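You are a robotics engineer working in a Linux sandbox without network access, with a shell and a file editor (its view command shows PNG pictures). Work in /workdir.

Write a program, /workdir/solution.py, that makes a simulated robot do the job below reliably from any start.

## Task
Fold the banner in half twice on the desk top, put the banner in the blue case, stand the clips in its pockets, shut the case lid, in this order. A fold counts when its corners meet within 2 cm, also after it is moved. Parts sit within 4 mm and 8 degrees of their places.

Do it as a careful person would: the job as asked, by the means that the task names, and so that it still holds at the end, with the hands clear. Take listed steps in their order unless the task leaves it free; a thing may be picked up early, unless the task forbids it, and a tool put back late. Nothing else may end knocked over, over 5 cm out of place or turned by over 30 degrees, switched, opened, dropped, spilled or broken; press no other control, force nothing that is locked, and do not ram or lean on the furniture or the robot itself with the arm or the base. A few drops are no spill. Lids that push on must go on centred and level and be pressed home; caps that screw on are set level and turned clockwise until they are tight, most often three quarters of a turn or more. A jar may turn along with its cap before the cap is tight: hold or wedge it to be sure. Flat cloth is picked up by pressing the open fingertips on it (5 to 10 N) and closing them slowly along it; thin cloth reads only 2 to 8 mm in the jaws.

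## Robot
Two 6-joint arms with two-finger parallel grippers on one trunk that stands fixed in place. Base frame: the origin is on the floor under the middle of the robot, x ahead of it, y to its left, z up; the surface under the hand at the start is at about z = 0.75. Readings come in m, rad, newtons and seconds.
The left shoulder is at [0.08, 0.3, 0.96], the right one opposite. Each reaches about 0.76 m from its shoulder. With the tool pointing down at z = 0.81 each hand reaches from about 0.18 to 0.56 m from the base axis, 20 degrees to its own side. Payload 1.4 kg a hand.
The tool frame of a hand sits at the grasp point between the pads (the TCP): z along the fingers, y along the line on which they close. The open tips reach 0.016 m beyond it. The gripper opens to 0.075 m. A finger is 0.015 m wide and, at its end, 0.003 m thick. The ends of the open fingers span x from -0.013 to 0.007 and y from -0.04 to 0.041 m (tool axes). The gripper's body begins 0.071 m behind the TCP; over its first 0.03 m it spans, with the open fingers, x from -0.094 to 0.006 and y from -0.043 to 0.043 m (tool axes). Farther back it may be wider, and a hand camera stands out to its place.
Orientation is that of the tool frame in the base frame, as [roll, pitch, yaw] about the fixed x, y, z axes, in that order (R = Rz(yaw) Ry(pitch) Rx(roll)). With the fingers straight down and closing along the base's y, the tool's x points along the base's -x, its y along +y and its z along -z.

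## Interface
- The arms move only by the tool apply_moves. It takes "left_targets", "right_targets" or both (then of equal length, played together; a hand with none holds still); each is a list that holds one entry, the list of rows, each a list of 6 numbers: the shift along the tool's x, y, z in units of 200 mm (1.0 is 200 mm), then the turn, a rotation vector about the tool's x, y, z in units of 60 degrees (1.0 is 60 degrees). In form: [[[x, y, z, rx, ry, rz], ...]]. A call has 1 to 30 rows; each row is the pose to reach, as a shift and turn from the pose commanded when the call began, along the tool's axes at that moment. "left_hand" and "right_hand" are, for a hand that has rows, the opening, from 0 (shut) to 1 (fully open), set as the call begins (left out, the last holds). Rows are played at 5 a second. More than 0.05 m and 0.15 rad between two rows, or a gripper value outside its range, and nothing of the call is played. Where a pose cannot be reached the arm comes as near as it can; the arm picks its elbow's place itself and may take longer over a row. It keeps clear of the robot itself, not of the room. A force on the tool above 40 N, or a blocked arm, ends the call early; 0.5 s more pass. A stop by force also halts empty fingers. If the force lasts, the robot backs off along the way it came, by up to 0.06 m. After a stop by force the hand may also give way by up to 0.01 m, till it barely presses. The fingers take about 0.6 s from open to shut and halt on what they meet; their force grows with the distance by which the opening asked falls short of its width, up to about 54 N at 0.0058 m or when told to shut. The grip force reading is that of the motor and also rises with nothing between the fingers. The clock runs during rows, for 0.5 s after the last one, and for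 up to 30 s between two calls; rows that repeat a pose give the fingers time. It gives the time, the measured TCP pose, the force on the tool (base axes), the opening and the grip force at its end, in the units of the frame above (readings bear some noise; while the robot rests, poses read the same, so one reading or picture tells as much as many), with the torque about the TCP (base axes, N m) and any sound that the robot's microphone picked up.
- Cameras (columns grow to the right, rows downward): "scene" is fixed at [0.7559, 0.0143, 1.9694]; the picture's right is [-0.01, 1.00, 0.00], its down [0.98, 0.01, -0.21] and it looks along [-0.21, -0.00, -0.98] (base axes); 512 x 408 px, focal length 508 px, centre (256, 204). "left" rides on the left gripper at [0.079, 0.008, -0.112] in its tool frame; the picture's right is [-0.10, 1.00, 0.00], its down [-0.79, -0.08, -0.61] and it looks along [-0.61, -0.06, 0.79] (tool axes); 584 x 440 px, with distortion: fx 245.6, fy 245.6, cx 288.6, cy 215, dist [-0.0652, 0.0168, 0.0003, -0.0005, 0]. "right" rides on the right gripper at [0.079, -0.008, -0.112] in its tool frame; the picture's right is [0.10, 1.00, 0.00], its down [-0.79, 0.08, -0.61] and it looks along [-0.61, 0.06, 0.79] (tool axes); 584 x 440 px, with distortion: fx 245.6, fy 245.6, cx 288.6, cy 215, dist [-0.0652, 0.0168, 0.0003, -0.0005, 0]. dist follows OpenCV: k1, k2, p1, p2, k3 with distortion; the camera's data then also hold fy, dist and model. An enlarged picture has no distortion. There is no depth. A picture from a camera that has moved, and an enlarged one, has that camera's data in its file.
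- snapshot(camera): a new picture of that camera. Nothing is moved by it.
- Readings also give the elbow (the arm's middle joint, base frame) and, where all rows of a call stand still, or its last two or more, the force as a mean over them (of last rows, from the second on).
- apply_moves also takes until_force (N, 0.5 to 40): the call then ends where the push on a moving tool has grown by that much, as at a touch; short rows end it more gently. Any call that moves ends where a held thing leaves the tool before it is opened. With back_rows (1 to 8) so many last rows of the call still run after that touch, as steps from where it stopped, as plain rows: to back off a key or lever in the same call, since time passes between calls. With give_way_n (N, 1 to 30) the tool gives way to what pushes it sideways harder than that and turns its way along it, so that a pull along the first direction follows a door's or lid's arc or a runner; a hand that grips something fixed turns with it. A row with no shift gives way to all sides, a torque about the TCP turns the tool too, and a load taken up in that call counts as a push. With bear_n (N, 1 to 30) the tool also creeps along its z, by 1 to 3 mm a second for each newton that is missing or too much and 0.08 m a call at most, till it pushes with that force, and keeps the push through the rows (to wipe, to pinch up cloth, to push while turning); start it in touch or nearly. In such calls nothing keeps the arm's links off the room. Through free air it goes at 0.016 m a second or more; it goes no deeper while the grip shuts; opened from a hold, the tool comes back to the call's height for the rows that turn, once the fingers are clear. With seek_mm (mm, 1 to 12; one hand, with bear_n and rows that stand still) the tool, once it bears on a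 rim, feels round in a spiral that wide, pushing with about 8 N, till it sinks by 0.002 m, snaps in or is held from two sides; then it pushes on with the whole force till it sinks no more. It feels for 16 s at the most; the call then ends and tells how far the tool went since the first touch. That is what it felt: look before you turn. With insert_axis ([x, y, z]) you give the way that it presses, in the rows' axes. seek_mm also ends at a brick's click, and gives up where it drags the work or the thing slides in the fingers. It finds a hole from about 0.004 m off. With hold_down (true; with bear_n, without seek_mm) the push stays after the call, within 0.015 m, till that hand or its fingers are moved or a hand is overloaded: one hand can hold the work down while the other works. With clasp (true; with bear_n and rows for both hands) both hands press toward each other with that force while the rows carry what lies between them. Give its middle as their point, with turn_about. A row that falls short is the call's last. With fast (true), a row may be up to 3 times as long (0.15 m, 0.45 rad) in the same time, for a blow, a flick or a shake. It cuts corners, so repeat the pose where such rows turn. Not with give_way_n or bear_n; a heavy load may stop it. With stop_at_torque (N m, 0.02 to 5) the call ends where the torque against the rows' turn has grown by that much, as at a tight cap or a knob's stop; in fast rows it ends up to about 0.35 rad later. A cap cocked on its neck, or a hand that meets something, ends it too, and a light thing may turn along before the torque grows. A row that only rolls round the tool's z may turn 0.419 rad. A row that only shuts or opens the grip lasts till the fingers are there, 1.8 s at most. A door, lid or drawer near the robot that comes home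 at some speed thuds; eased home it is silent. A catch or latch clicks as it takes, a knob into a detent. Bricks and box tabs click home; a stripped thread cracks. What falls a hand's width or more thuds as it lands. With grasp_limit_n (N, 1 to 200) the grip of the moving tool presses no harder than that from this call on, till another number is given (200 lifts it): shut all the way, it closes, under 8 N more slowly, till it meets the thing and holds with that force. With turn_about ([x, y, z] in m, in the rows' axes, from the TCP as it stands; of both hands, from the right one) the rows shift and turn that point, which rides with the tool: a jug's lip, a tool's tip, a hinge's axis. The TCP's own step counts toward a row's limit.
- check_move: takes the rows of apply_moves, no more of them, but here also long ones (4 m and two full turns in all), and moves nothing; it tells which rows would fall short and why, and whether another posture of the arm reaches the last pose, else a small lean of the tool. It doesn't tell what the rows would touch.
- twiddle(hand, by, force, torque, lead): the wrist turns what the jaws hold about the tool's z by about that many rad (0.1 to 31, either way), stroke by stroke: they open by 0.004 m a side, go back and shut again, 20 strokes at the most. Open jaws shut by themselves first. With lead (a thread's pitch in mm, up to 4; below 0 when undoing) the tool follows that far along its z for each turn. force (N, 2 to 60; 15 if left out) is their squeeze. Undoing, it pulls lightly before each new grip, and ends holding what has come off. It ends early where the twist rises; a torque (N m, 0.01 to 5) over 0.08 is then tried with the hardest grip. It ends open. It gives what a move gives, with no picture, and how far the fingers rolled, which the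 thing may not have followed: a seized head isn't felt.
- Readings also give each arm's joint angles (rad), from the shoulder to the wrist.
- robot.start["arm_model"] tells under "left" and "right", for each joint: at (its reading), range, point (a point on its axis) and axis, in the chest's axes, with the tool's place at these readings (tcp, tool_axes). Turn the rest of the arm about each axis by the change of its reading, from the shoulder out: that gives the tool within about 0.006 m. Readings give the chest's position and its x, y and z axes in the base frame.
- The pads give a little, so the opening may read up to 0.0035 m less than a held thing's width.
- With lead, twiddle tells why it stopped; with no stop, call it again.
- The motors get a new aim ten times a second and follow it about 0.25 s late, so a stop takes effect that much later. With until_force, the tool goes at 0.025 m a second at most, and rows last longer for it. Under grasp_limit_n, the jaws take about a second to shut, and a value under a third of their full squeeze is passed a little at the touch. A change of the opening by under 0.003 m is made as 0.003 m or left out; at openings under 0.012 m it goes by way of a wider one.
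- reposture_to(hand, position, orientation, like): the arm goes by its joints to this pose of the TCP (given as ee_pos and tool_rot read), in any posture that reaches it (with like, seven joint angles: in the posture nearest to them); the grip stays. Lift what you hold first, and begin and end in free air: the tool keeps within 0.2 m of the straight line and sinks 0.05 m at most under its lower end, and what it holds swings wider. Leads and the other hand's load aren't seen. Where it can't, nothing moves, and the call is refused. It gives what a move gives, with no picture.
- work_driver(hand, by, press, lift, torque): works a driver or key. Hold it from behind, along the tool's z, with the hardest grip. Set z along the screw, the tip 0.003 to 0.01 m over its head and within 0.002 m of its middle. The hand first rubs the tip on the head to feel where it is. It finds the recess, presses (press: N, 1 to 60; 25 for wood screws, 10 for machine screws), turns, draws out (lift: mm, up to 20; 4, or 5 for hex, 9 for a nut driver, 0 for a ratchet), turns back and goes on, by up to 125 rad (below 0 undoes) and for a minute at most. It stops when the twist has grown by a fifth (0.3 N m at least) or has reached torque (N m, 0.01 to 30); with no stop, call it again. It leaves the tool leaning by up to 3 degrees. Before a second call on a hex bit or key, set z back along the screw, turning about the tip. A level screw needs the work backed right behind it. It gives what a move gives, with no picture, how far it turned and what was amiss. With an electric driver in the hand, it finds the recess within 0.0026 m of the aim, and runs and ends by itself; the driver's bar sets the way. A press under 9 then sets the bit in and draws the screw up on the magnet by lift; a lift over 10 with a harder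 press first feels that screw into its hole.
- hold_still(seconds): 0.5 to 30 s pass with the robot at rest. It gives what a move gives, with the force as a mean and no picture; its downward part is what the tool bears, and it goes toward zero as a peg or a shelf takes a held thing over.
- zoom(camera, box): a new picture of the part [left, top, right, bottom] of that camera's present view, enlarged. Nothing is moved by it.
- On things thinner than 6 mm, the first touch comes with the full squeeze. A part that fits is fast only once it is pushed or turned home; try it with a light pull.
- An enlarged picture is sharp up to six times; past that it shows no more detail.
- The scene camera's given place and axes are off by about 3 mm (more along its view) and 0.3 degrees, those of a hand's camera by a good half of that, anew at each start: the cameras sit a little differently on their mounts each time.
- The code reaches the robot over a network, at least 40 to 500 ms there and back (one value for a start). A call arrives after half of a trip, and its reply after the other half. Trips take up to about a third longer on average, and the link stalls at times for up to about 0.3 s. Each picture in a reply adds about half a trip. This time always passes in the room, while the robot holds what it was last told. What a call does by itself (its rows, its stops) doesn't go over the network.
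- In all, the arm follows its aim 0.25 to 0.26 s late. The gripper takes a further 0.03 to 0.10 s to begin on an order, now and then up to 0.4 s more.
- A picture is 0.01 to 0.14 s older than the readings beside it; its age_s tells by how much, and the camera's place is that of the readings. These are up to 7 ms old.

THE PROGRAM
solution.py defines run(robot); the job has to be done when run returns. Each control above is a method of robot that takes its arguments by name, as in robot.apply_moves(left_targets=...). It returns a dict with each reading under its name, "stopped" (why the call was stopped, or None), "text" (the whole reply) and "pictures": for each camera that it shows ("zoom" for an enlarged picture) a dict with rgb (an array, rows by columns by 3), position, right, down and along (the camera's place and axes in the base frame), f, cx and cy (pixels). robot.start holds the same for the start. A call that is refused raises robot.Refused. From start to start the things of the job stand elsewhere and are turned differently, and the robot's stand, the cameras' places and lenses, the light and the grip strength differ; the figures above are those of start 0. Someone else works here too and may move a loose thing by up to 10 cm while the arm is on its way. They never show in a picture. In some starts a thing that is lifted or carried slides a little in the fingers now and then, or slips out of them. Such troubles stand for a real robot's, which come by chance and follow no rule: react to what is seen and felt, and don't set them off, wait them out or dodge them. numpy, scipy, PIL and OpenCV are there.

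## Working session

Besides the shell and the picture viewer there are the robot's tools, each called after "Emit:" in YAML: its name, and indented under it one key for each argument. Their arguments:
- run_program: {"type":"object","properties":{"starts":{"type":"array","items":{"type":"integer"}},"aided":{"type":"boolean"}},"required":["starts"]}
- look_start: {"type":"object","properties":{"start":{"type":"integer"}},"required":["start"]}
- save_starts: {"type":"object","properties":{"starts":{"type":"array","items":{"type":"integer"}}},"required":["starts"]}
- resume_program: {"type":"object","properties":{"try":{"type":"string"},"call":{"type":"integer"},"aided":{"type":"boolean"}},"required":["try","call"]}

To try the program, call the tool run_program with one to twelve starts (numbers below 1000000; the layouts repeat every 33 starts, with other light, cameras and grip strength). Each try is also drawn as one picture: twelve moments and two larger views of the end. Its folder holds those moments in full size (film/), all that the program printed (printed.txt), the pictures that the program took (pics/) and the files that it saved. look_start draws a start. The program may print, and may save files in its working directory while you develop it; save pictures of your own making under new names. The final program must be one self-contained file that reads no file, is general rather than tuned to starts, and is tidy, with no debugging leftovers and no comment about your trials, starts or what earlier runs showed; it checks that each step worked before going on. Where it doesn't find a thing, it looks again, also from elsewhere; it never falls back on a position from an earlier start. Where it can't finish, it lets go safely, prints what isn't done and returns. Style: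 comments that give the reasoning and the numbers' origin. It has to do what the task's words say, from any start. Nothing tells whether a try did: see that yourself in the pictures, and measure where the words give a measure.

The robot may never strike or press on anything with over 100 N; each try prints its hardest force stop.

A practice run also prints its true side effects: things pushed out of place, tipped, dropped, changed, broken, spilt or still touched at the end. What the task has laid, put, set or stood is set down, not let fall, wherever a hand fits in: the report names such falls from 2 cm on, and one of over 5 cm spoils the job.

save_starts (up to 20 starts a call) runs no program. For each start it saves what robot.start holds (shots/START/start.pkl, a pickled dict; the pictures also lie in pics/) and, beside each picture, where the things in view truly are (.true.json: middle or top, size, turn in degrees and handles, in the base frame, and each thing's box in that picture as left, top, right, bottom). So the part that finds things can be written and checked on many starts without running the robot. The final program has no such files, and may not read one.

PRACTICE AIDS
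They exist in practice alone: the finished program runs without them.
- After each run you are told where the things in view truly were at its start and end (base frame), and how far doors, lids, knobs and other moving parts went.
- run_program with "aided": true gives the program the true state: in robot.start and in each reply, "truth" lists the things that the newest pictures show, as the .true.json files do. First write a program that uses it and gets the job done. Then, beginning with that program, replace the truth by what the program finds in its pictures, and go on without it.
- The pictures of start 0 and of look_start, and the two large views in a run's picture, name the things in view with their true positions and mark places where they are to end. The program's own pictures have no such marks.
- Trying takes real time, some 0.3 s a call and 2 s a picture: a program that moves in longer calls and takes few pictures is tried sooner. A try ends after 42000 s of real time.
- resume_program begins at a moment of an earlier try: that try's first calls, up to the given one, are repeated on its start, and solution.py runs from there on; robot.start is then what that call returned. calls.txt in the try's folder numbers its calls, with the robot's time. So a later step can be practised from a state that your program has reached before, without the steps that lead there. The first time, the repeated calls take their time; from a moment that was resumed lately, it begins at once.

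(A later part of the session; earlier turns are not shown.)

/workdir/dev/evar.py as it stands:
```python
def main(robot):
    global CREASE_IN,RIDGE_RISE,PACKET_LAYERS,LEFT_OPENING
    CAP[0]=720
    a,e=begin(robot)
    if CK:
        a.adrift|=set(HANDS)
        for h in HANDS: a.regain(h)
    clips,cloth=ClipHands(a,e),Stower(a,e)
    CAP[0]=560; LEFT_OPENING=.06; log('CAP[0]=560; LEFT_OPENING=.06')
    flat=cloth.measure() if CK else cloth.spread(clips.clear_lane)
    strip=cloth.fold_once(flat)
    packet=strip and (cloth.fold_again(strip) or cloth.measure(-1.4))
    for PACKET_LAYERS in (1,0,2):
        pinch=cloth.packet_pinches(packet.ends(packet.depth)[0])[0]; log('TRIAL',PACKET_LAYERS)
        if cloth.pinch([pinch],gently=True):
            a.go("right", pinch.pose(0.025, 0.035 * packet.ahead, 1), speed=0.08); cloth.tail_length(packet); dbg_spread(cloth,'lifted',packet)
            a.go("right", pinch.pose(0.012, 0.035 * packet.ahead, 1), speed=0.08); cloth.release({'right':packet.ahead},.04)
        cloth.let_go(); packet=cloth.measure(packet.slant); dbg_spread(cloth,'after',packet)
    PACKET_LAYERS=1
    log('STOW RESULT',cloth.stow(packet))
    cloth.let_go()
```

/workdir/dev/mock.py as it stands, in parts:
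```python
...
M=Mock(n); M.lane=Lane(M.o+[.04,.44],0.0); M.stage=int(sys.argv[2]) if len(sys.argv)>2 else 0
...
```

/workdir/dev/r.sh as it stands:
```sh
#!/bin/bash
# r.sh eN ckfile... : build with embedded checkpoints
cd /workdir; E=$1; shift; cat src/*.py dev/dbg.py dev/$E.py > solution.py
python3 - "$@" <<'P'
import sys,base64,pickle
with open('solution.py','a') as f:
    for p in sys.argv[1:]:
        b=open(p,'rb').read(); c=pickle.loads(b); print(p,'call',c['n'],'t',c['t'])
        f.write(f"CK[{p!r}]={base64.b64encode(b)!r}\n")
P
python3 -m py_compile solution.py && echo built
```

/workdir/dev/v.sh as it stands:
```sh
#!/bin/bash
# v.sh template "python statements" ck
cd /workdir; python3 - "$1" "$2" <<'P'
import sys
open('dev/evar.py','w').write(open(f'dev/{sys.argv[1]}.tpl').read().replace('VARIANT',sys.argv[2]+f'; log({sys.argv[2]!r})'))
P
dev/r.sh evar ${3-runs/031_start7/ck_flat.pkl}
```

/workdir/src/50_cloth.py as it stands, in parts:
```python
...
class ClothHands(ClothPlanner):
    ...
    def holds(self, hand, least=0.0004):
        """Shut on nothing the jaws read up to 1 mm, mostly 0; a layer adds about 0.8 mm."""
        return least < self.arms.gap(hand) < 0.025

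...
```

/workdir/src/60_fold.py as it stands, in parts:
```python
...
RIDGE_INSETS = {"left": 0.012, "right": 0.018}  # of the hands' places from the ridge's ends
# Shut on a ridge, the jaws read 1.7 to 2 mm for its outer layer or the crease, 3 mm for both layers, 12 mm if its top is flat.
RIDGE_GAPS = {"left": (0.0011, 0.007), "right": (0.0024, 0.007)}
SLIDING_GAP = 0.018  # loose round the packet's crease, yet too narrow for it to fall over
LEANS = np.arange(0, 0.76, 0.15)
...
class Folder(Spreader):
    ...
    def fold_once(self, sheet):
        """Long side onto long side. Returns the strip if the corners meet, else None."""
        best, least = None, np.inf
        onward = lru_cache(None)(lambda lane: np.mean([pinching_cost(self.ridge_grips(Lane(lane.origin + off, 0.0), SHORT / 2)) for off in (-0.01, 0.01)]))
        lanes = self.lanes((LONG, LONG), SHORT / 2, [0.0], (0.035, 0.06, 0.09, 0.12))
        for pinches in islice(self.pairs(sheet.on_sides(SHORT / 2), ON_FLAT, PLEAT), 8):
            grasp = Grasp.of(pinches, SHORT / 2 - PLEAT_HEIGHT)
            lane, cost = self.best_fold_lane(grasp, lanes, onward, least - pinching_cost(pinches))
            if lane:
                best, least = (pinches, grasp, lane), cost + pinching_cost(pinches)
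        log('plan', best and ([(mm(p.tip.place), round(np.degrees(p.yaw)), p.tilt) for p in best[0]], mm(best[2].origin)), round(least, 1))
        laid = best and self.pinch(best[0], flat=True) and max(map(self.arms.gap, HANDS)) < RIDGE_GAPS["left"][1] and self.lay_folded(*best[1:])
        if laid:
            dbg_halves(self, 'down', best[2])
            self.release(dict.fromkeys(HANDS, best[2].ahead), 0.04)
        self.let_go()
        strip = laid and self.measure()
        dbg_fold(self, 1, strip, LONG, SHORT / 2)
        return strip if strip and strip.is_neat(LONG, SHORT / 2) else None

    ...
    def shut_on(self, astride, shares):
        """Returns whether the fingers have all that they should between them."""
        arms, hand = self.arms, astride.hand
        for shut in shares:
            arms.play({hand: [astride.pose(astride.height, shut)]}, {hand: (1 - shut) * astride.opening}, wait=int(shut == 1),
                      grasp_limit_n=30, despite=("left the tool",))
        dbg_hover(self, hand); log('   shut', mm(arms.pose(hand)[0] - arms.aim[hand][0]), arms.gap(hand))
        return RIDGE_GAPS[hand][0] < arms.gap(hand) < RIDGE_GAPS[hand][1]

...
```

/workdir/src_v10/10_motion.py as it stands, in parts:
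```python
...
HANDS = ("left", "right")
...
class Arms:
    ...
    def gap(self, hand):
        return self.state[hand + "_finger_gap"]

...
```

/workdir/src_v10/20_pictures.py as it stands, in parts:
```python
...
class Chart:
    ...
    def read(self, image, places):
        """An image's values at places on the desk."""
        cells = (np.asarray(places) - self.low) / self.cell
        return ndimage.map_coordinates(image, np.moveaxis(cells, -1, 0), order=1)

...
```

```bash
cd /workdir && cat dev/mock.py; dev/v.sh e25 "CAP[0]=260" ""; CLOTH=1 timeout 500 python3 dev/mock.py 7 3 | grep -v "floor\|MOCK low" | tail -30
```

```text
"""kinematic mock: python3 dev/mock.py START  (runs solution.py)"""
import sys,os,pickle,json,time
os.environ["OMP_NUM_THREADS"]=os.environ["OPENBLAS_NUM_THREADS"]="1"
os.makedirs('/tmp/mock',exist_ok=True)
exec(open('/workdir/solution.py').read())
np.set_printoptions(precision=3,suppress=True,linewidth=200)
class Mock:
    class Refused(Exception): pass
    def __init__(s,n,clipsonly=False):
        s.start=pickle.load(open(f'/workdir/shots/{n}/start.pkl','rb'))
        T=json.load(open(f'/workdir/shots/{n}/pics/000_scene.true.json'))['things']; s.start['truth']=T
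        l=[x for x in T if x['name']=='case lid'][0]; s.case=Case(l['pivot'][0]-.131,l['pivot'][1],0)
        s.clips=[[np.array([*x['centre'][:2],.75]),yawed(np.radians(x['yaw']))] for x in T if 'clip' in x['name']]
        s.cmd={h:(np.array(s.start[h+'_ee_pos']),Rotation.from_euler('xyz',s.start[h+'_tool_rot']).as_matrix()) for h in HANDS}
        s.q={h:joints_for(h,*s.cmd[h])[0] for h in HANDS}; s.gap={h:.075 for h in HANDS}; s.held={}; s.t=0
        s.cam={}
        for h in HANDS:
            p=s.start['pictures'][h]; o,R=s.cmd[h]; s.cam[h]=(R.T@(np.array(p['position'])-o),[R.T@np.array(p[k]) for k in('right','down','along')])
        s.o=s.case.place+[-.175,0]; s.stage=0; s.minclear=1
        s.polys=[[(.12,.47),(.18,.48),(.25,.53),(.33,.5),(.33,.38),(.2,.4),(.17,.45)],[(.12,.24),(.17,.3),(.15,.5),(.07,.5),(.06,.32)],
                 [(.26,.2),(.26,.68),(.03,.53),(.08,.44),(.03,.36)],[(.04,.19),(.3,.22),(.3,.56),(.04,.59)],[(.04,.19),(.34,.19),(.34,.59),(.04,.59)],[(.04,.19),(.19,.19),(.19,.59),(.04,.59)],[(.04,.19),(.19,.19),(.19,.39),(.04,.39)],[(.13,-.1),(.28,-.1),(.28,.1),(.13,.1)]]
    def lp(s,P): return np.array([s.lane.point(*p) for p in P])
    def stripes(s):
        return []
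    def poly(s):
        if s.stage==0: return np.array(s.polys[0])+s.o
        if s.stage==1: return pose_for(s.holder,s.q[s.holder])[0][:2]+SIDE[s.holder]*np.array([(0,-.36),(.06,-.26),(.04,-.12),(-.04,-.12),(-.06,-.26)])
        if s.stage==2: return s.lp([(.24,-.25),(.24,.25),(0,.085),(.06,0),(0,-.085)])
        if s.stage==3: return s.lp([(0,-.209),(.255,-.209),(.255,.209),(0,.209)])
        if s.stage==4: return s.lp([(0,-.21),(.147,-.21),(.147,.21),(0,.21)])
        if s.stage==5: return s.lp([(0,-.074),(.205,-.074),(.205,.074),(0,.074)])
        return np.array([(.131,-.1),(.281,-.1),(.281,.1),(.131,.1)])+s.o
    def state(s):
        r=dict(time=round(s.t,1),stopped=None,text='',pictures={})
        for h in HANDS:
            p,R=pose_for(h,s.q[h]); r.update({h+'_ee_pos':p.tolist(),h+'_tool_rot':Rotation.from_matrix(R).as_euler('xyz').tolist(),h+'_finger_gap':s.gap[h],h+'_force':[0,0,0],h+'_joint angles':[0]*7,h+'_elbow':arm_spheres(h,(p,R))[0][0].tolist()})
        return r
    def reposture_to(s,hand,position,orientation,like=None):
        s.cmd[hand]=(np.array(position),Rotation.from_euler('xyz',orientation).as_matrix()); s.q[hand]=joints_for(hand,*s.cmd[hand])[0]; s.t+=1; return s.state()
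    def hold_still(s,seconds): s.t+=seconds; return s.state()
    def apply_moves(s,**k):
        n=0; track={}
        for h in HANDS:
            p,R=pose_for(h,s.q[h])
            if h+'_hand' in k and k[h+'_hand']*.075>0.001 and h not in s.held: s.gap[h]=k[h+'_hand']*.075
            if h+'_hand' in k:
                assert h+'_targets' in k
                g=k[h+'_hand']*.075
                if g==0 and s.gap[h]>0.001 and h not in s.held:
                    near=[c for c in s.clips if norm(c[0]+[0,0,.025]-p)<.03]
                    if near: c=near[0]; s.held[h]=(c,R.T@(c[0]-p),R.T@c[1]); s.gap[h]=.024
                    elif p[2]<.79: s.held[h]='cloth'; s.gap[h]=.002; s.stage+= s.stage in(0,5)
                    elif norm(p-s.case.on_lid(.27))<.02: s.held[h]='lid'; s.gap[h]=.06
                    else: s.gap[h]=0
                elif g>0:
                    s.held.pop(h,None)
                    s.gap[h]=g
            if h+'_targets' in k:
                rows=np.array(k[h+'_targets'][0]); assert 1<=len(rows)<=30 and n in(0,len(rows)); n=len(rows); o,A=s.cmd[h]; last=(o,A)
                for r in rows:
                    pose=(o+A@r[:3]*.2,A@turn(r[3:]*np.pi/3))
                    if stride(last,pose)>(.15 if k.get('fast') else .05): raise s.Refused('row too long')
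                    last=pose; q=joints_for(h,*pose)[0]; s.q[h]=np.clip(s.q[h],q-JOINT_DRAG/.8,q+JOINT_DRAG/.8); now=pose_for(h,s.q[h])
                    if s.held.get(h)=='lid': v=s.case.local(now[0])-HINGE; s.case.lid=np.arctan2(v[2],-v[0]); s.case.lid*=s.case.lid>.15
                    c=s.case.clearance(h,now,False)
                    if c<0.01 and s.held.get(h)!='lid' and s.case.lid>1: log('MOCK near lid',h,round(c,3),now[0].round(3))
                    low=arm_spheres(h,now); z=(low[0][:,2]-low[1])[[5,6,7,8,9,14,15]].min()
                    if z<.75: log('MOCK low',h,round(z,3))
                    bb=np.linalg.norm(np.maximum(np.abs(low[0]-[0,0,.45])-[.163,.44,.4],0),axis=1)-low[1]
                    if bb.min()<0.005: log('MOCK beam',h,round(bb.min(),3),bb.argmin())
                    track.setdefault(h,[]).append(now)
                s.cmd[h]=last
                if isinstance(s.held.get(h),tuple): c,dp,dR=s.held[h]; p,R=pose_for(h,s.q[h]); c[0],c[1]=p+R@dp,R@dR; c[0][2]=max(c[0][2],.754 if norm(p[:2]-s.case.place)<.16 else .75)
        D=[between_arms({h:track[h][i] if h in track else pose_for(h,s.q[h]) for h in HANDS}) for i in range(n)]
        if min(D)<0.005: log('MOCK arms near',round(min(D),3),np.argmin(D),n)
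        s.t+=.2*n+.7; return s.state()
    def render(s,pic,shape):
        pic=dict(pic,rgb=np.zeros(shape+(3,),np.uint8)); c=Camera(pic)
        px=np.stack(np.meshgrid(np.arange(shape[1]),np.arange(shape[0])),-1).reshape(-1,2); rays=c.rays(px)
        rgb=np.tile([150.,135,110],(len(px),1)); depth=np.full(len(px),np.inf)
        cs=s.case.solid()
        if s.stage>=6: k=np.flatnonzero((cs.paints==1)&(abs(cs.halves[:,1]-POCKET_HALF[1])<1e-4)); cs.middles[k,2]-=.0075
        parts=[(cs,[(150,150,160),(50,95,190)])]+[(CLIP.placed(*k),[0,(210,110,45)]) for k in s.clips]
        parts.append((Solid.of([([-.28,-.025,-.002],[-.258,.025,.002],1)],.01).placed(s.case.point(HINGE),turn([0,s.case.lid,0])),[0,(210,110,45)]))
        for so,col in parts:
            P=c.pixels(so.edges()[0]); m=((px>P.min(0)-9)&(px<P.max(0)+9)).all(1); i=np.flatnonzero(m)
            if len(i)==0: continue
            pa,d=so.trace(c.position,rays[i]); hit=d<depth[i]
            for v in (0,1): rgb[i[hit&(pa==v)]]=col[v]
            depth[i[hit]]=d[hit]
        m=np.zeros(shape,np.uint8); P=s.poly(); P=np.vstack([np.linspace(a,b,9) for a,b in zip(P,np.roll(P,-1,0))]); cv2.fillPoly(m,[(c.pixels([at(p,.003) for p in P])*8).round().astype(np.int32)],1,shift=3)
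        rgb[(m.ravel()>0)&((depth==np.inf)|(s.stage>=6))]=(85,50,140)
        for P in s.stripes():
            m=np.zeros(shape,np.uint8); P=s.lp(P); P=np.vstack([np.linspace(a,b,9) for a,b in zip(P,np.roll(P,-1,0))]); cv2.fillPoly(m,[(c.pixels([at(p,.003) for p in P])*8).round().astype(np.int32)],1,shift=3)
            rgb[(m.ravel()>0)&(depth==np.inf)]=(170,160,190)
        pic['rgb']=cv2.GaussianBlur(rgb.reshape(shape+(3,)),(0,0),.7).astype(np.uint8); return pic
    def reply(s,k,pic):
        s.t+=.2; P=s.poly()
        return dict(time=round(s.t,1),pictures={k:pic},stopped=None,text='',truth=[dict(name='banner',own_corners=[at(p,0.004).round(3).tolist() for p in (P[[0,0,3,3]] if s.stage==4 else P[[0]*4] if s.stage>=5 else P[[0,2,7,9]] if len(P)==10 else P[:4])],lies_open=0,top_z=0)]+[dict(name='clip',centre=c[0].round(4).tolist(),yaw=round(np.degrees(bearing(c[1][:,0]))),tilt=0) for c in s.clips])
    def snapshot(s,camera):
        pic=dict(s.start['pictures'][camera])
        if camera!='scene':
            p,R=pose_for(camera,s.q[camera]); o,ax=s.cam[camera]; pic.update(position=p+R@o,right=R@ax[0],down=R@ax[1],along=R@ax[2])
        return s.reply(camera,s.render(pic,pic['rgb'].shape[:2]))
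    def zoom(s,camera,box):
        p=dict(s.start['pictures']['scene']); k=min(512/(box[2]-box[0]),408/(box[3]-box[1]))
        p['f']*=k; p['cx']=(p['cx']-box[0])*k; p['cy']=(p['cy']-box[1])*k
        if 'fy' in p: p['fy']*=k
        return s.reply('zoom',s.render(p,(int(k*(box[3]-box[1])),int(k*(box[2]-box[0])))))
_sp=ClothHands.span; ClothHands.span=lambda s:min(_sp(s),(0.39 if M.tails<2 else 0.475) if M.stage<2 else 0.38)
_ly=Spreader.lay; _tt=Spreader.take_tail; _bl=Folder.best_lane; _rl=Folder.release
def ly(s,grasp,k):
    r=_ly(s,grasp,k)
    if r: M.lane=r; M.stage=min(M.stage+1,3); log('MOCK stage',M.stage,'lane',mm(M.lane.origin-M.o),round(M.lane.slant,2))
    return r
def tt(s,h): M.holder=h; M.tails+=1; return _tt(s,h)
def bl(s,*k): r=_bl(s,*k); M.next=r[0] or M.next; return r
def rl(s,ways,opening=0.06):
    _rl(s,ways,opening)
    if opening==0.04 and M.folding and len(ways)==2: M.lane=M.next; M.stage+=1
Spreader.lay=ly; Spreader.take_tail=tt; Folder.best_lane=bl; Folder.release=rl; _fo=Folder.fold_once; Folder.fold_once=lambda s,k:setattr(M,'folding',1) or _fo(s,k); Mock.tails=Mock.passes=Mock.folding=0; Mock.holder='left'
n=int(sys.argv[1]); os.makedirs(f'/tmp/mock/{n}',exist_ok=True); os.chdir(f'/tmp/mock/{n}'); os.system('rm -f log.txt view*')
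M=Mock(n); M.lane=Lane(M.o+[.04,.44],0.0); M.stage=int(sys.argv[2]) if len(sys.argv)>2 else 0
cv2.setNumThreads(1)
if os.environ.get('CLOTH'): M.clips=[]; ClipHands.stand_clips=ClipHands.clear_lane=LidHand.shut_lid=lambda s:None
run(M); sys.stdout.write(open('log.txt').read() if os.path.exists('log.txt') else '')
built
[22.3|5] checkpoint cal 18
[22.3|5] CAP[0]=260
[22.3|5] sheet [299,125] -0.0 w 420 d [256,257,257,257,257] ext [258,422] corners [('1', 90), ('2', 90)] A 0.108
[22.3|5]   TRUE 3:[0,209,4] 0:[1,-209,4] 2:[255,210,4] 1:[256,-208,4]
[22.3|5] ROUND turn True
[32.8|5] pinch l [343,335] ang 180 yaw 90 tilt 0.0 askew 90  press 0,0,-20 shut 0,0,-20 up -2,-0,23 gap 0.002
[32.8|6] pinch r [341,-85] ang 180 yaw 90 tilt 0.0 askew 90  press -0,-0,-20 shut -0,-0,-20 up 1,1,23 gap 0.002
[36.6|7] taut 372
[36.6|7]    taut ['[47,55,41,30]', '[29,41,62,55]']
[36.6|10] lane [295,108] 0.0 cost 1.2
[42.4|10]    shaken [[4,-38,-31],[29,-38,-31],[29,4,-31],[4,4,-31]] [255,418,255,418]
[50.2|10] MOCK stage 3 lane [35,423] 0.0
[57.2|11] sheet [294,108] -0.0 w 420 d [257,257,257,257,257] ext [258,421] corners [('2', 89), ('2', 89)] A 0.108
[57.2|11]   TRUE 3:[1,209,4] 0:[1,-209,4] 2:[256,209,4] 1:[256,-209,4]
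[57.2|11] checkpoint flat_43 43
[57.2|14] plan ([('[443,316]', 90, 0), ('[443,-102]', 89, 0)], '[320,108]') 1.5
[67.7|14] pinch l [443,316] ang 180 yaw 90 tilt 0.0 askew 90  press 0,0,-20 shut 0,0,-20 up -2,-0,23 gap 0.002
[67.7|14] pinch r [443,-102] ang 180 yaw 89 tilt 0.0 askew 90  press 0,0,-20 shut 0,0,-20 up -1,-1,22 gap 0.002
[74.2|15]    still [[84,-209,-162],[339,-209,-162],[339,209,-162],[84,209,-162]] span 380
[78.9|15]    down [[-150,-209,-9],[105,-209,-9],[105,209,-9],[-150,209,-9]] span 380
[85.5|16] sheet [319,107] -0.0 w 422 d [149,149,149,148,148] ext [149,422] corners [('1', 90), ('3', 89)] A 0.063
[85.5|16] FOLD1 true 0 True top-bottom l,r ['[0,0,0]', '[0,0,0]'] [[1,-209,4],[1,-209,4],[0,211,4],[0,211,4]]
[85.5|16] checkpoint fold1_64 64
[85.5|19] plan 0 [358,107] [(-0.15, -0.3), (np.float64(0.75), 0.0)] ('[402,269]', np.float64(-1.35)) 1.4
[95.4|19] pinch l [475,107] ang 180 yaw -0 tilt 0.0 askew 90  press 0,0,-20 shut 0,0,-20 up -1,-1,22 gap 0.002
[103.3|20]   keel ridge [[1,-209,4],[1,-209,4],[0,211,4],[0,211,4]] [0.04, 0.04]
[107.7|20]    hover r [0,0,0]
[118.0|20]    risen -21 [0,0,0]
[121.1|20]    shut [0,0,0] 0.002
[121.1|20]   keel right [[-20,-209,4],[-20,-209,4],[-21,211,4],[-21,211,4]] [0.04, 0.002]
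```

```bash
cd /workdir && sed -i "s/s.held\[h\]='cloth'; s.gap\[h\]=.002;/s.held[h]='cloth'; s.gap[h]=.003;/" dev/mock.py && python3 - <<'P'
s=open('dev/mock.py').read()
s=s.replace("    if opening==0.04 and M.folding and len(ways)==2: M.lane=M.next; M.stage+=1\n","    if opening==0.04 and M.folding and (len(ways)==2 or M.stage==4 and 'right' in M.held): M.lane=M.next; M.stage+=1\n")
open('dev/mock.py','w').write(s)
P
CLOTH=1 timeout 500 python3 dev/mock.py 7 3 | grep -v "floor\|MOCK low" | tail -22
```

```text
[137.8|20]   keel left [[-20,-209,4],[-20,-209,4],[-21,211,4],[-21,211,4]] [0.003, 0.003]
[147.9|20]    still [[110,-458,-224],[110,-458,-224],[110,-38,-224],[110,-38,-224]] span 120
[160.5|20]    down [[157,-162,-9],[157,-162,-9],[-253,-70,-9],[-253,-70,-9]] span 118
[170.3|20]    opened 0 [[0,-74,4],[0,-74,4],[0,-74,4],[0,-74,4]]
[173.2|20] sheet [403,270] -1.35 w 148 d [216,216,215,216,215] ext [191,150] corners [('1', 89), ('2', 90)] A 0.023
[173.2|20] FOLD2 true 0 True [[0,-74,4],[0,-74,4],[0,-74,4],[0,-74,4]]
[173.2|20] checkpoint fold2_133 133
[173.2|21] case [435,-315] [ -0. 105.] 1.0
[174.7|21]    shut [0,1,1] 0.003
[184.9|22]    inside 0 [[-44,-100,4],[-44,-100,4],[-44,-100,4],[-44,-100,4]]
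[192.2|23] sheet [474,-229] -1.72 w 172 d [186,188,203,204,194] ext [211,175] corners [('20', 83), ('1', 91)] A 0.028
[192.2|23] STOWED x [-46,105] y [-100,100] [0.0, 0.0, 0.0, 0.0, 0.0] 0.78 [0,0,0,-2,0,0]
[192.2|23] FOLD3 true 0 False [[196,-56,4],[196,-56,4],[196,-56,4],[196,-56,4]]
[192.2|23] checkpoint fold3_145 145
[192.2|23] case [435,-315] [ -0. 105.] 0.92
[201.7|23] pinch r [450,-337] ang 180 yaw -0 tilt 0.3 askew 90  press -0,0,-20 shut -0,0,-20 up -0,-2,23 gap 0.003
[212.9|25] case [435,-315] [ -0. 105.] 0.92
[222.4|25] pinch r [450,-337] ang 180 yaw -0 tilt 0.3 askew 90  press -0,0,-20 shut -0,0,-20 up -0,-2,23 gap 0.003
[233.6|27] case [435,-315] [ -0. 105.] 0.92
[243.1|27] pinch r [450,-337] ang 180 yaw -0 tilt 0.3 askew 90  press -0,0,-20 shut -0,0,-20 up -0,-2,23 gap 0.003
[254.3|28] case [435,-315] [ -0. 105.] 0.92
[259.8|29] TIME UP
```

```bash
cd /workdir && dev/v.sh e25 "CAP[0]=500"
```

```text
runs/031_start7/ck_flat.pkl call 381 t 614.2
built
```

Emit:
resume_program:
  try: "031_start7"
  call: 175
  aided: true

```text
start 7: the program ran to its end; ended at 376 s after 58 calls; force stops 0; side effects: none; picture: runs/042_start7/film.png
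truly, at the start (base frame, m): banner middle [0.59, 0.12, 0.768], its own corners [[0.455, 0.172, 0.764], [0.521, 0.113, 0.752], [0.703, 0.124, 0.751], [0.7, 0.203, 0.751]], 29% lying open; desk top top [0.535, 0.01, 0.75], turned -90.0 degrees; banner case top [0.466, -0.315, 0.754], turned -90.0 degrees; orange banner clip middle [0.304, 0.394, 0.765], turned 3.0 degrees; orange banner clip middle [0.606, 0.417, 0.765], turned -67.0 degrees; orange banner clip middle [0.298, 0.315, 0.765], turned -77.0 degrees; orange banner clip middle [0.426, 0.386, 0.765], turned 152.0 degrees; case lid middle [0.601, -0.315, 0.924], turned to 105.0 degrees (shut 0.0, open 105.0); blue case middle [0.435, -0.315, 0.772], turned -90.0 degrees
truly, at the end (base frame, m): banner middle [0.418, 0.163, 0.753], its own corners [[0.337, 0.343, 0.751], [0.339, 0.346, 0.751], [0.362, -0.033, 0.751], [0.35, -0.023, 0.751]], 48% lying open; desk top top [0.535, 0.01, 0.75], turned -90.0 degrees; banner case top [0.466, -0.315, 0.754], turned -90.0 degrees; orange banner clip middle [0.304, 0.467, 0.765], turned 37.0 degrees; orange banner clip middle [0.606, 0.417, 0.765], turned -67.0 degrees; orange banner clip middle [0.374, 0.471, 0.765], turned 30.0 degrees; orange banner clip middle [0.446, 0.475, 0.765], turned -154.0 degrees; case lid middle [0.601, -0.315, 0.924], turned to 105.0 degrees (shut 0.0, open 105.0); blue case middle [0.435, -0.315, 0.772], turned -90.0 degrees
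truly, parts that move: case lid turns from 0 (shut) to 105 (open) degrees: 105 at the start, 105 to 105 on the way, 105 at the end; right cable flap turns from 0 (shut) to 100 (open) degrees: -0 at the start, -0 to -0 on the way, -0 at the end
```

```bash
cd /workdir; cat runs/042_start7/log.txt; ls runs/042_start7 runs/042_start7/pics | head -80
```

```text
[0|1] restored 381 614.2 278.4
[280.5|6] CAP[0]=500
[280.5|10] sheet [300,150] -0.04 w 416 d [256,255,256,256,258] ext [259,416] corners [('4', 91), ('3', 89)] A 0.106
[280.5|10] checkpoint flat_385 385
[280.5|13] plan ([('[458,352]', 86, 0), ('[440,-61]', 88, 0)], '[323,168]') 1.3
[302.0|163] pinch l [458,352] ang 180 yaw 86 tilt 0.0 askew 90  press 1,-1,-2 shut -0,-1,-3 up -2,3,26 gap 0.002
[302.0|167] pinch r [440,-61] ang 180 yaw 88 tilt 0.0 askew 90  press -0,2,3 shut 5,1,3 up -1,2,19 gap 0.002
[309.0|227]    still [[3,204,-131],[13,199,-130],[27,-216,-121],[-1,-205,-135]] span 379
[314.0|272]    down [[-125,200,-11],[-121,197,-12],[-103,-219,-12],[-116,-210,-12]] span 376
[322.1|309] sheet [325,160] 0.0 w 419 d [147,146,147,148,144] ext [149,421] corners [('3', 93), ('11', 87)] A 0.061
[322.1|309] FOLD1 true 17 True top-bottom l,r ['[-5,2,0]', '[-14,10,0]'] [[0,207,1],[5,205,1],[20,-210,1],[6,-200,1]]
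[322.1|309] checkpoint fold1_406 406
[322.1|313] plan 0 [364,160] [(-0.15, -0.45), (np.float64(0.75), 0.0)] ('[407,262]', np.float64(-1.5)) 1.3
[338.8|420] pinch l [479,160] ang 180 yaw 0 tilt 0.0 askew 90  press 0,0,-1 shut -6,1,-2 up -0,-0,23 gap 0.0017
[351.7|521]   keel ridge [[17,187,1],[18,188,1],[37,-193,1],[25,-183,1]] [0.0396, 0.0403]
[356.6|536]    hover r [-1,-1,-2]
[365.1|596]    risen 14 [-2,1,-1]
[370.5|639]    shut [-2,2,0] 0.0116
[370.5|643]   keel right [[-8,184,1],[-6,186,1],[16,-193,1],[4,-183,1]] [0.0396, 0.0116]
runs/042_start7:
calls.txt
ck_flat_385.pkl
ck_fold1_406.pkl
film
film.png
log.txt
pics
printed.txt
shot01.jpg
shot02.jpg
solution.py
view01.jpg
view02.jpg
view03.jpg

runs/042_start7/pics:
210_zoom.json
210_zoom.png
213_zoom.json
213_zoom.png
214_zoom.json
214_zoom.png
223_left.json
223_left.png
224_right.json
224_right.png
228_scene.json
228_scene.png
230_scene.json
230_scene.png
235_zoom.json
235_zoom.png
236_zoom.json
236_zoom.png
245_left.json
245_left.png
252_zoom.json
252_zoom.png
255_right.json
255_right.png
264_right.json
264_right.png
269_right.json
269_right.png
270_zoom.json
270_zoom.png
```

```bash
cd /workdir && python3 - <<'P'
import cv2,numpy as np
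d='runs/042_start7/'
ims=[cv2.imread(d+'shot01.jpg'),cv2.imread(d+'shot02.jpg')]+[cv2.rotate(cv2.imread(d+f'pics/{n}_right.png'),cv2.ROTATE_180) for n in (255,264,269)]+[cv2.imread(d+'view03.jpg')]
ims=[cv2.resize(i,(584,440)) for i in ims]
cv2.imwrite('v/a.png',np.vstack([np.hstack(ims[:3]),np.hstack(ims[3:])]))
P
```

```text
(no output)
```

View /workdir/v/a.png

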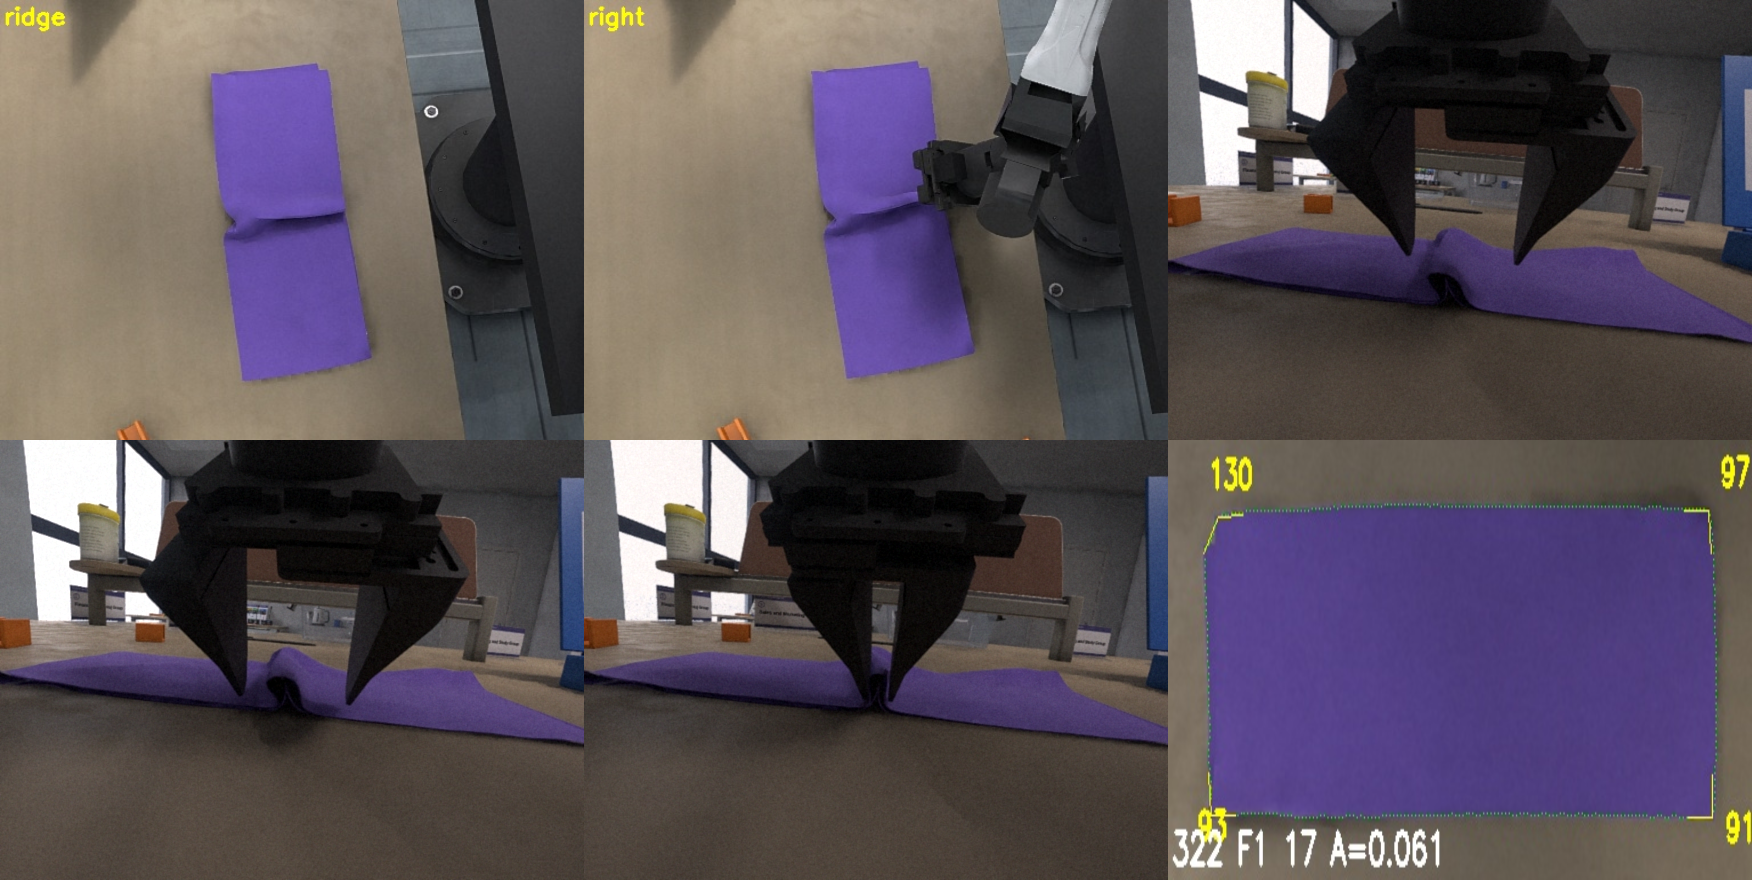

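```bash
cd /workdir && cat src/30_bannerview.py; grep -h "pinch [lr]\|FOLD1\|still" runs/04[01]_start7/log.txt runs/03[6-9]_start7/log.txt | cut -c1-170 | head -40
```

```text
# ---------------------------------------------------------------------------------------------
# Seeing the banner
# ---------------------------------------------------------------------------------------------

LONG, SHORT = 0.42, 0.297  # the banner's sides, measured where it lay flat


class Tip:
    """A pointed place of the banner's outline, with the two edges that leave it."""

    def __init__(self, place, edges, index=0):
        self.place, self.edges, self.index = place, edges, index
        self.inward = unit(edges[0] + edges[1])
        self.angle = float(np.arccos(np.clip(edges[0] @ edges[1], -1, 1)))
        self.lack = 0.0  # by how much the cloth falls short of it

    @classmethod
    def square(cls, place, inward):
        return cls(place, [heading(bearing(inward) + side * np.pi / 4) for side in (-1, 1)])

    @classmethod
    def side(cls, place, inward):
        """A place on a straight edge."""
        tip = cls(place, [-across(inward), across(inward)])
        tip.inward = inward
        return tip


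class BannerView:
    """The banner's outline on the desk and the tips of that outline, from one picture."""

    def __init__(self, camera, low, high, height=0.002):
        self.camera = camera
        self.chart = chart = Chart(low, high, height)
        self.tint = camera.sample(np.where(camera.hidden, 0, purpleness(camera.rgb)), chart.points)
        self.hidden = cv2.dilate(camera.sample(camera.hidden.astype(np.uint8), chart.points, 1), disc(4))
        self.hidden[[0, 1, -2, -1]] = self.hidden[:, [0, 1, -2, -1]] = 1
        ground = cv2.morphologyEx((self.tint > 0.3).astype(np.uint8), cv2.MORPH_OPEN, disc(1))
        # The print is too pale to tell from the floor by itself, but it is never far from the ground colour.
        mask = ground | (cv2.morphologyEx(ground, cv2.MORPH_CLOSE, disc(11)) & (self.tint > 0.06))
        labels, count = ndimage.label(ndimage.binary_fill_holes(cv2.morphologyEx(mask, cv2.MORPH_CLOSE, disc(2))))
        sizes = np.bincount(labels.ravel(), minlength=2)[1:]
        self.mask = labels == 1 + sizes.argmax()
        self.area = sizes.max() * chart.cell**2
        self.found = self.area > 4e-4
        self.tips, self.line = [], np.zeros((0, 2))
        if self.found:
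            self.middle = chart.points[self.mask][:, :2].mean(0)
            self.line = self._even(chart.outline(self.mask))
            self.seen = chart.read(self.hidden, self.line) == 0
            self.tips = self._find_tips()

    @staticmethod
    def _even(line):
        """The outline smoothed and with one point for each millimetre."""
        line = ndimage.gaussian_filter1d(line, 1.5, axis=0, mode="wrap")
        line = np.vstack([line, line[:1]])
        run = np.append(0, np.cumsum(np.linalg.norm(np.diff(line, axis=0), axis=1)))
        steps = np.arange(0, run[-1], 0.001)
        return np.column_stack([np.interp(steps, run, line[:, k]) for k in (0, 1)])

    def _find_tips(self):
        line = self.line
        ahead, behind = np.roll(line, -18, 0) - line, np.roll(line, 18, 0) - line
        opening = (np.arctan2(behind[:, 1], behind[:, 0]) - np.arctan2(ahead[:, 1], ahead[:, 0])) % (2 * np.pi)
        sharpest = (opening == ndimage.minimum_filter1d(opening, 31, mode="wrap")) & (opening < np.radians(140))
        return [self._tip_at(index) for index in np.flatnonzero(sharpest & self.seen)]

    def _tip_at(self, index):
        sides = [self.line[(index + sign * np.arange(5, 26)) % len(self.line)] for sign in (1, -1)]
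        edges = [unit(side[10:].mean(0) - side[:10].mean(0)) for side in sides]
        tip = Tip(self.line[index], edges, index)
        if tip.angle > np.radians(150):
            tip.inward = across(unit(edges[0] - edges[1]))
        return tip

    def tip_toward(self, direction):
        """The place of the outline that sticks out farthest in a direction."""
        index = int(np.argmax(self.line @ direction))
        return min([tip for tip in self.tips if norm(tip.place - self.line[index]) < 0.012] or [self._tip_at(index)],
                   key=lambda tip: tip.angle)

    def straight(self, index, steps):
        """A point of the line that fits the outline these steps on from an index, and its direction."""
        part = self.line[(index + steps) % len(self.line)]
        way = np.linalg.svd(part - part.mean(0), full_matrices=False)[2][0]
        return part.mean(0), way * np.sign(way @ (part[-1] - part[0]))

    def corner_toward(self, direction):
        """The corner farthest in a direction, placed where its two edges would meet even if it is turned in."""
        corner = self.tip_toward(direction)
        for _ in range(2):
            (first, onward), (second, back) = (self.straight(corner.index, sign * np.arange(28, 86)) for sign in (1, -1))
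            if abs(onward @ back) < 0.9:
                place = first + onward * np.linalg.solve(np.column_stack([onward, -back]), second - first)[0]
                gaps = np.linalg.norm(self.line - place, axis=1)
                corner = Tip(place, [onward, back], int(gaps.argmin()))
                corner.lack = max(0.0, -cv2.pointPolygonTest(self.line.astype(np.float32), tuple(map(float, place)), True))
        return corner

    def along_edge(self, corner, sign, distance):
        """The place on the outline that far from a corner, counterclockwise if the sign is 1."""
        order = (corner.index + sign * np.arange(len(self.line))) % len(self.line)
        index = order[np.argmax(np.linalg.norm(self.line[order] - corner.place, axis=1) >= distance)]
        return Tip.side(self.line[index], across(self.straight(index, np.arange(-22, 41) * sign)[1] * sign))

    def printed(self, lane, aheads, lefts):
        """The share of the banner that shows print in this part of a lane."""
        local = lane.local(self.chart.points[..., :2] - lane.origin)
        part = (cv2.erode(self.mask.astype(np.uint8), disc(4)) > 0) & (self.hidden == 0)
        for axis, (low, high) in enumerate((aheads, lefts)):
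            part &= (low < local[..., axis]) & (local[..., axis] < high)
        return (self.tint[part] < 0.3).sum() / (part.sum() + 100)


class Lane:
    """A strip of the desk along which the banner is drawn out; its trailing edge comes to rest at the origin."""

    def __init__(self, origin, slant, cost=0.0):
        self.origin, self.slant, self.cost = np.array(origin), slant, cost
        self.ahead, self.left = heading(slant), across(heading(slant))

    @classmethod
    def behind(cls, tips):
        """The lane that starts at an end of the banner, given as its left and right tip."""
        return cls((tips[0].place + tips[1].place) / 2, bearing(tips[0].place - tips[1].place) - np.pi / 2)

    def point(self, ahead, left=0.0):
        return self.origin + ahead * self.ahead + left * self.left

    def local(self, way):
        return np.stack([way @ self.ahead, way @ self.left], -1)

    def sides(self, ahead, width):
        """The places that far ahead on the left and the right edge of a cloth in the lane."""
        return [Tip.side(self.point(ahead, side * width / 2), -side * self.left) for side in (1, -1)]

    def ends(self, depth, left=0.0):
        """The places on the far and the near edge of a cloth in the lane."""
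        return [Tip.side(self.point(depth, left), -self.ahead), Tip.side(self.point(0, left), self.ahead)]


class Sheet(Lane):
    """The banner as a lane of about the given slant that starts between its two near corners.

    Where a hand hides its far edge, a place on that edge is given.
    """

    def __init__(self, view, slant, far=None):
        way = Lane([0, 0], slant)
        self.view, self.near = view, [view.corner_toward(0.8 * side * way.left - way.ahead) for side in (1, -1)]
        lane = Lane.behind(self.near)
        super().__init__(lane.origin, lane.slant)
        self.width = norm(self.near[0].place - self.near[1].place)
        local = self.local(view.line - self.origin)
        self.extent = np.ptp(local, axis=0)
        # The depth in each of five strips, which a layer that sticks out adds to.
        strips = [local[abs(local[:, 1] - share * self.width) < 0.06 * self.width, 0] for share in (0.4, 0.2, 0, -0.2, -0.4)]
        self.depths = np.array([(strip.max() if far is None else self.local(far - self.origin)[0]) - strip.min() if len(strip) else 0.0
                                for strip in strips])
        self.depth = float(np.median(self.depths))
        log('sheet', mm(self.origin), round(self.slant, 2), 'w', mm(self.width), 'd', mm(self.depths), 'ext', mm(self.extent), 'corners', [(mm(c.lack), round(np.degrees(c.angle))) for c in self.near], 'A', round(view.area, 3))

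    def is_neat(self, width, depth, doubt=0.0):
        """Whether its outline is that of a good fold of this size, if its depth is in doubt by so much.

        Layers that are 2 cm apart add as much to the width, or half as much to the depth; a rounded crease takes some off.
        """
        return (width - 0.014 < self.width and self.extent[1] < width + 0.016 and max(corner.lack for corner in self.near) < 0.013
                and depth - 0.022 - doubt < self.depths.min() and self.depths.max() < depth + 0.008 + doubt)

    def on_sides(self, distance):
        """The places on the left and the right edge that far from the near corners."""
        return [self.view.along_edge(corner, sign, distance) for corner, sign in zip(self.near, (-1, 1))]
[297.7|131] pinch l [458,352] ang 180 yaw 86 tilt 0.0 askew 90  press 2,-1,-2 shut -1,-1,-3 up -2,1,26 gap 0.002
[297.7|136] pinch r [440,-61] ang 180 yaw 88 tilt 0.0 askew 90  press -0,2,3 shut 4,1,3 up -1,0,19 gap 0.002
[304.8|202]    still [[2,206,-132],[16,207,-132],[25,-207,-134],[9,-205,-135]] span 380
[318.6|295] FOLD1 true 7 True top-bottom l,r ['[5,5,0]', '[-3,2,0]'] [[-1,203,1],[4,208,1],[8,-208,1],[5,-206,1]]
[335.5|397] pinch l [508,137] ang 180 yaw -0 tilt 0.0 askew 90  press -1,1,-1 shut -6,1,-1 up -1,-2,21 gap 0.0017
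[393.9|770]    still [[-13,-56,-198],[3,-43,-208],[3,-54,-211],[11,-59,-201]] span 115
[426.7|983] pinch r [423,1] ang 180 yaw 11 tilt 0.3 askew 0  press 2,0,8 shut -9,-4,5 up 34,0,19 gap 0.0036
[296.9|100] pinch l [458,352] ang 180 yaw 86 tilt 0.0 askew 90  press 3,-1,-3 shut -1,-1,-2 up -2,1,26 gap 0.002
[296.9|104] pinch r [440,-61] ang 180 yaw 88 tilt 0.0 askew 90  press -0,2,3 shut 4,1,3 up -1,0,19 gap 0.002
[304.0|153]    still [[5,205,-131],[15,205,-132],[25,-208,-132],[1,-207,-133]] span 380
[318.0|228] FOLD1 true 6 True top-bottom l,r ['[4,4,0]', '[-4,3,0]'] [[0,205,1],[4,209,1],[8,-208,1],[4,-205,1]]
[335.6|370] pinch l [509,137] ang 180 yaw -0 tilt 0.0 askew 90  press -1,0,-1 shut -6,1,-2 up 0,-2,21 gap 0.0017
[398.4|839]    still [[-7,-45,-205],[10,32,-238],[13,21,-238],[8,-48,-210]] span 118
[438.4|1159] pinch r [449,0] ang 180 yaw 2 tilt 0.3 askew 0  press 2,0,5 6 3 2 1 7 4 shut 33,-17,7 up 30,0,20 gap 0.002
[469.5|1401] pinch r [523,-35] ang 180 yaw 27 tilt 0.3 askew 0  press 2,-6,5 6 5 3 1 -1 -4 shut 26,-17,7 up 28,2,17 gap 0.0
[484.9|1535] pinch r [523,-35] ang 180 yaw 27 tilt 0.3 askew 0  press 3,-6,6 8 9 6 6 5 -0 shut 36,-19,8 up 31,2,16 gap 0.0023
[512.1|1762] pinch r [489,-62] ang 180 yaw 17 tilt 0.3 askew 0  press 0,-0,5 4 -7 -17 -27 -18 -2 shut 27,-21,6 up 27,-2,20 gap 0.002
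[539.4|1893] pinch r [566,-74] ang 180 yaw 42 tilt 0.3 askew 0  press -1,3,4 -1 -8 -13 -19 -24 -27 shut 3,-4,5 up 27,3,19 gap 0.0
[554.7|2026] pinch r [566,-74] ang 180 yaw 42 tilt 0.3 askew 0  press -1,-3,5 1 -2 -7 -10 -2 -6 shut 32,-16,7 up 36,2,17 gap 0.0
[296.5|141] pinch l [458,352] ang 180 yaw 86 tilt 0.0 askew 90  press 2,-0,-2 shut -1,0,-3 up -2,2,26 gap 0.002
[296.5|145] pinch r [440,-61] ang 180 yaw 88 tilt 0.0 askew 90  press -1,2,3 shut 4,1,3 up -1,1,20 gap 0.002
[303.5|213]    still [[0,206,-131],[12,202,-131],[24,-212,-125],[2,-206,-134]] span 380
[316.5|310] FOLD1 true 13 top-bottom l,r ['[-4,1,1]', '[-10,8,0]'] [[0,206,2],[4,205,1],[15,-210,1],[5,-202,1]]
[332.6|398] pinch r [302,103] ang 180 yaw 90 tilt 0.0 askew 0  press -1,2,7 shut 24,3,7 up 25,-3,18 gap 0.0013
[348.2|564] pinch l [448,103] ang 180 yaw -90 tilt 0.0 askew 0  press -1,1,1 shut -1,1,0 up 24,-1,23 gap 0.0
[359.2|702] pinch l [448,103] ang 180 yaw -90 tilt 0.0 askew 0  press -0,-1,-0 shut 8,2,0 up 30,-2,22 gap 0.0026
[296.2|113] pinch l [458,352] ang 180 yaw 86 tilt 0.0 askew 90  press 2,-1,-2 shut -1,-1,-3 up -2,1,26 gap 0.002
[296.2|116] pinch r [440,-61] ang 180 yaw 88 tilt 0.0 askew 90  press 0,-2,3 shut -4,-1,3 up -1,-2,21 gap 0.002
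[303.3|164]    still [[2,205,-132],[14,205,-131],[19,-208,-134],[4,-206,-135]] span 380
[316.5|238] FOLD1 true 6 top-bottom l,r ['[4,4,0]', '[-3,4,0]'] [[1,204,1],[5,208,1],[9,-209,1],[6,-205,1]]
[332.9|347] pinch l [487,137] ang 180 yaw 0 tilt 0.0 askew 90  press 0,-0,-1 shut -5,0,-1 up -1,-0,23 gap 0.0017
[354.7|540] pinch r [346,137] ang 180 yaw 0 tilt 0.8 askew 90  press 1,-2,15 risen 0,1,20 up -0,1,20 gap 0.0
[296.9|103] pinch l [458,352] ang 180 yaw 86 tilt 0.0 askew 90  press 2,-1,-2 shut -1,-1,-3 up -3,1,26 gap 0.002
[296.9|107] pinch r [440,-61] ang 180 yaw 88 tilt 0.0 askew 90  press -0,3,3 shut 4,1,3 up -1,1,19 gap 0.002
[304.0|164]    still [[5,204,-132],[16,207,-131],[25,-207,-134],[9,-205,-135]] span 381
[317.0|243] FOLD1 true 7 top-bottom l,r ['[5,5,0]', '[-3,3,0]'] [[1,203,1],[6,208,1],[7,-209,1],[4,-206,1]]
[337.1|397] pinch l [477,167] ang 180 yaw 0 tilt 0.0 askew 90  press -0,1,-1 shut -6,1,-2 up -1,0,24 gap 0.0017
[369.6|709]    still [[-10,-40,-206],[3,-36,-213],[4,-37,-213],[15,-42,-202]] span 126
[403.1|963] pinch r [424,-2] ang 180 yaw 8 tilt 0.0 askew 0  press -2,1,6 shut 29,-10,6 up 28,-3,19 gap 0.003
[297.1|146] pinch l [458,352] ang 180 yaw 86 tilt 0.0 askew 90  press 2,-1,-3 shut -1,-1,-3 up -2,1,26 gap 0.002
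```

```bash
cd /workdir && python3 - <<'P'
s=open('src/60_fold.py').read()
s=s.replace('''# Shut on a ridge, the jaws read 1.7 to 2 mm for its outer layer or the crease, 3 mm for both layers, 12 mm if its top is flat.
RIDGE_GAPS = {"left": (0.0011, 0.007), "right": (0.0024, 0.007)}
''','''# Shut on a ridge, the jaws read 1.7 to 2 mm for its outer layer or the crease, 3 mm for both layers, 12 mm if its top is flat.
RIDGE_GAPS = {"left": 0.0011, "right": 0.0024}
''')
s=s.replace('max(map(self.arms.gap, HANDS)) < RIDGE_GAPS["left"][1]','max(map(self.arms.gap, HANDS)) < 0.007')
s=s.replace('return RIDGE_GAPS[hand][0] < arms.gap(hand) < RIDGE_GAPS[hand][1]','return self.holds(hand, RIDGE_GAPS[hand])')
open('src/60_fold.py','w').write(s)
P
dev/v.sh e25 "CAP[0]=500"
```

```text
runs/031_start7/ck_flat.pkl call 381 t 614.2
built
```

Emit:
resume_program:
  try: "031_start7"
  call: 175
  aided: true

```text
start 7: the program ran to its end; ended at 383 s after 66 calls; force stops 0; side effects: none; picture: runs/043_start7/film.png
truly, at the start (base frame, m): banner middle [0.59, 0.12, 0.768], its own corners [[0.455, 0.172, 0.764], [0.521, 0.113, 0.752], [0.703, 0.124, 0.751], [0.7, 0.203, 0.751]], 29% lying open; desk top top [0.535, 0.01, 0.75], turned -90.0 degrees; banner case top [0.466, -0.315, 0.754], turned -90.0 degrees; orange banner clip middle [0.304, 0.394, 0.765], turned 3.0 degrees; orange banner clip middle [0.606, 0.417, 0.765], turned -67.0 degrees; orange banner clip middle [0.298, 0.315, 0.765], turned -77.0 degrees; orange banner clip middle [0.426, 0.386, 0.765], turned 152.0 degrees; case lid middle [0.601, -0.315, 0.924], turned to 105.0 degrees (shut 0.0, open 105.0); blue case middle [0.435, -0.315, 0.772], turned -90.0 degrees
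truly, at the end (base frame, m): banner middle [0.416, 0.169, 0.753], its own corners [[0.334, 0.346, 0.751], [0.336, 0.352, 0.751], [0.354, -0.024, 0.751], [0.35, -0.018, 0.751]], 48% lying open; desk top top [0.535, 0.01, 0.75], turned -90.0 degrees; banner case top [0.466, -0.315, 0.754], turned -90.0 degrees; orange banner clip middle [0.304, 0.467, 0.765], turned 37.0 degrees; orange banner clip middle [0.606, 0.417, 0.765], turned -67.0 degrees; orange banner clip middle [0.374, 0.471, 0.765], turned 30.0 degrees; orange banner clip middle [0.446, 0.475, 0.765], turned -154.0 degrees; case lid middle [0.601, -0.315, 0.924], turned to 105.0 degrees (shut 0.0, open 105.0); blue case middle [0.435, -0.315, 0.772], turned -90.0 degrees
truly, parts that move: case lid turns from 0 (shut) to 105 (open) degrees: 105 at the start, 105 to 105 on the way, 105 at the end; right cable flap turns from 0 (shut) to 100 (open) degrees: -0 at the start, -0 to -0 on the way, -0 at the end
```

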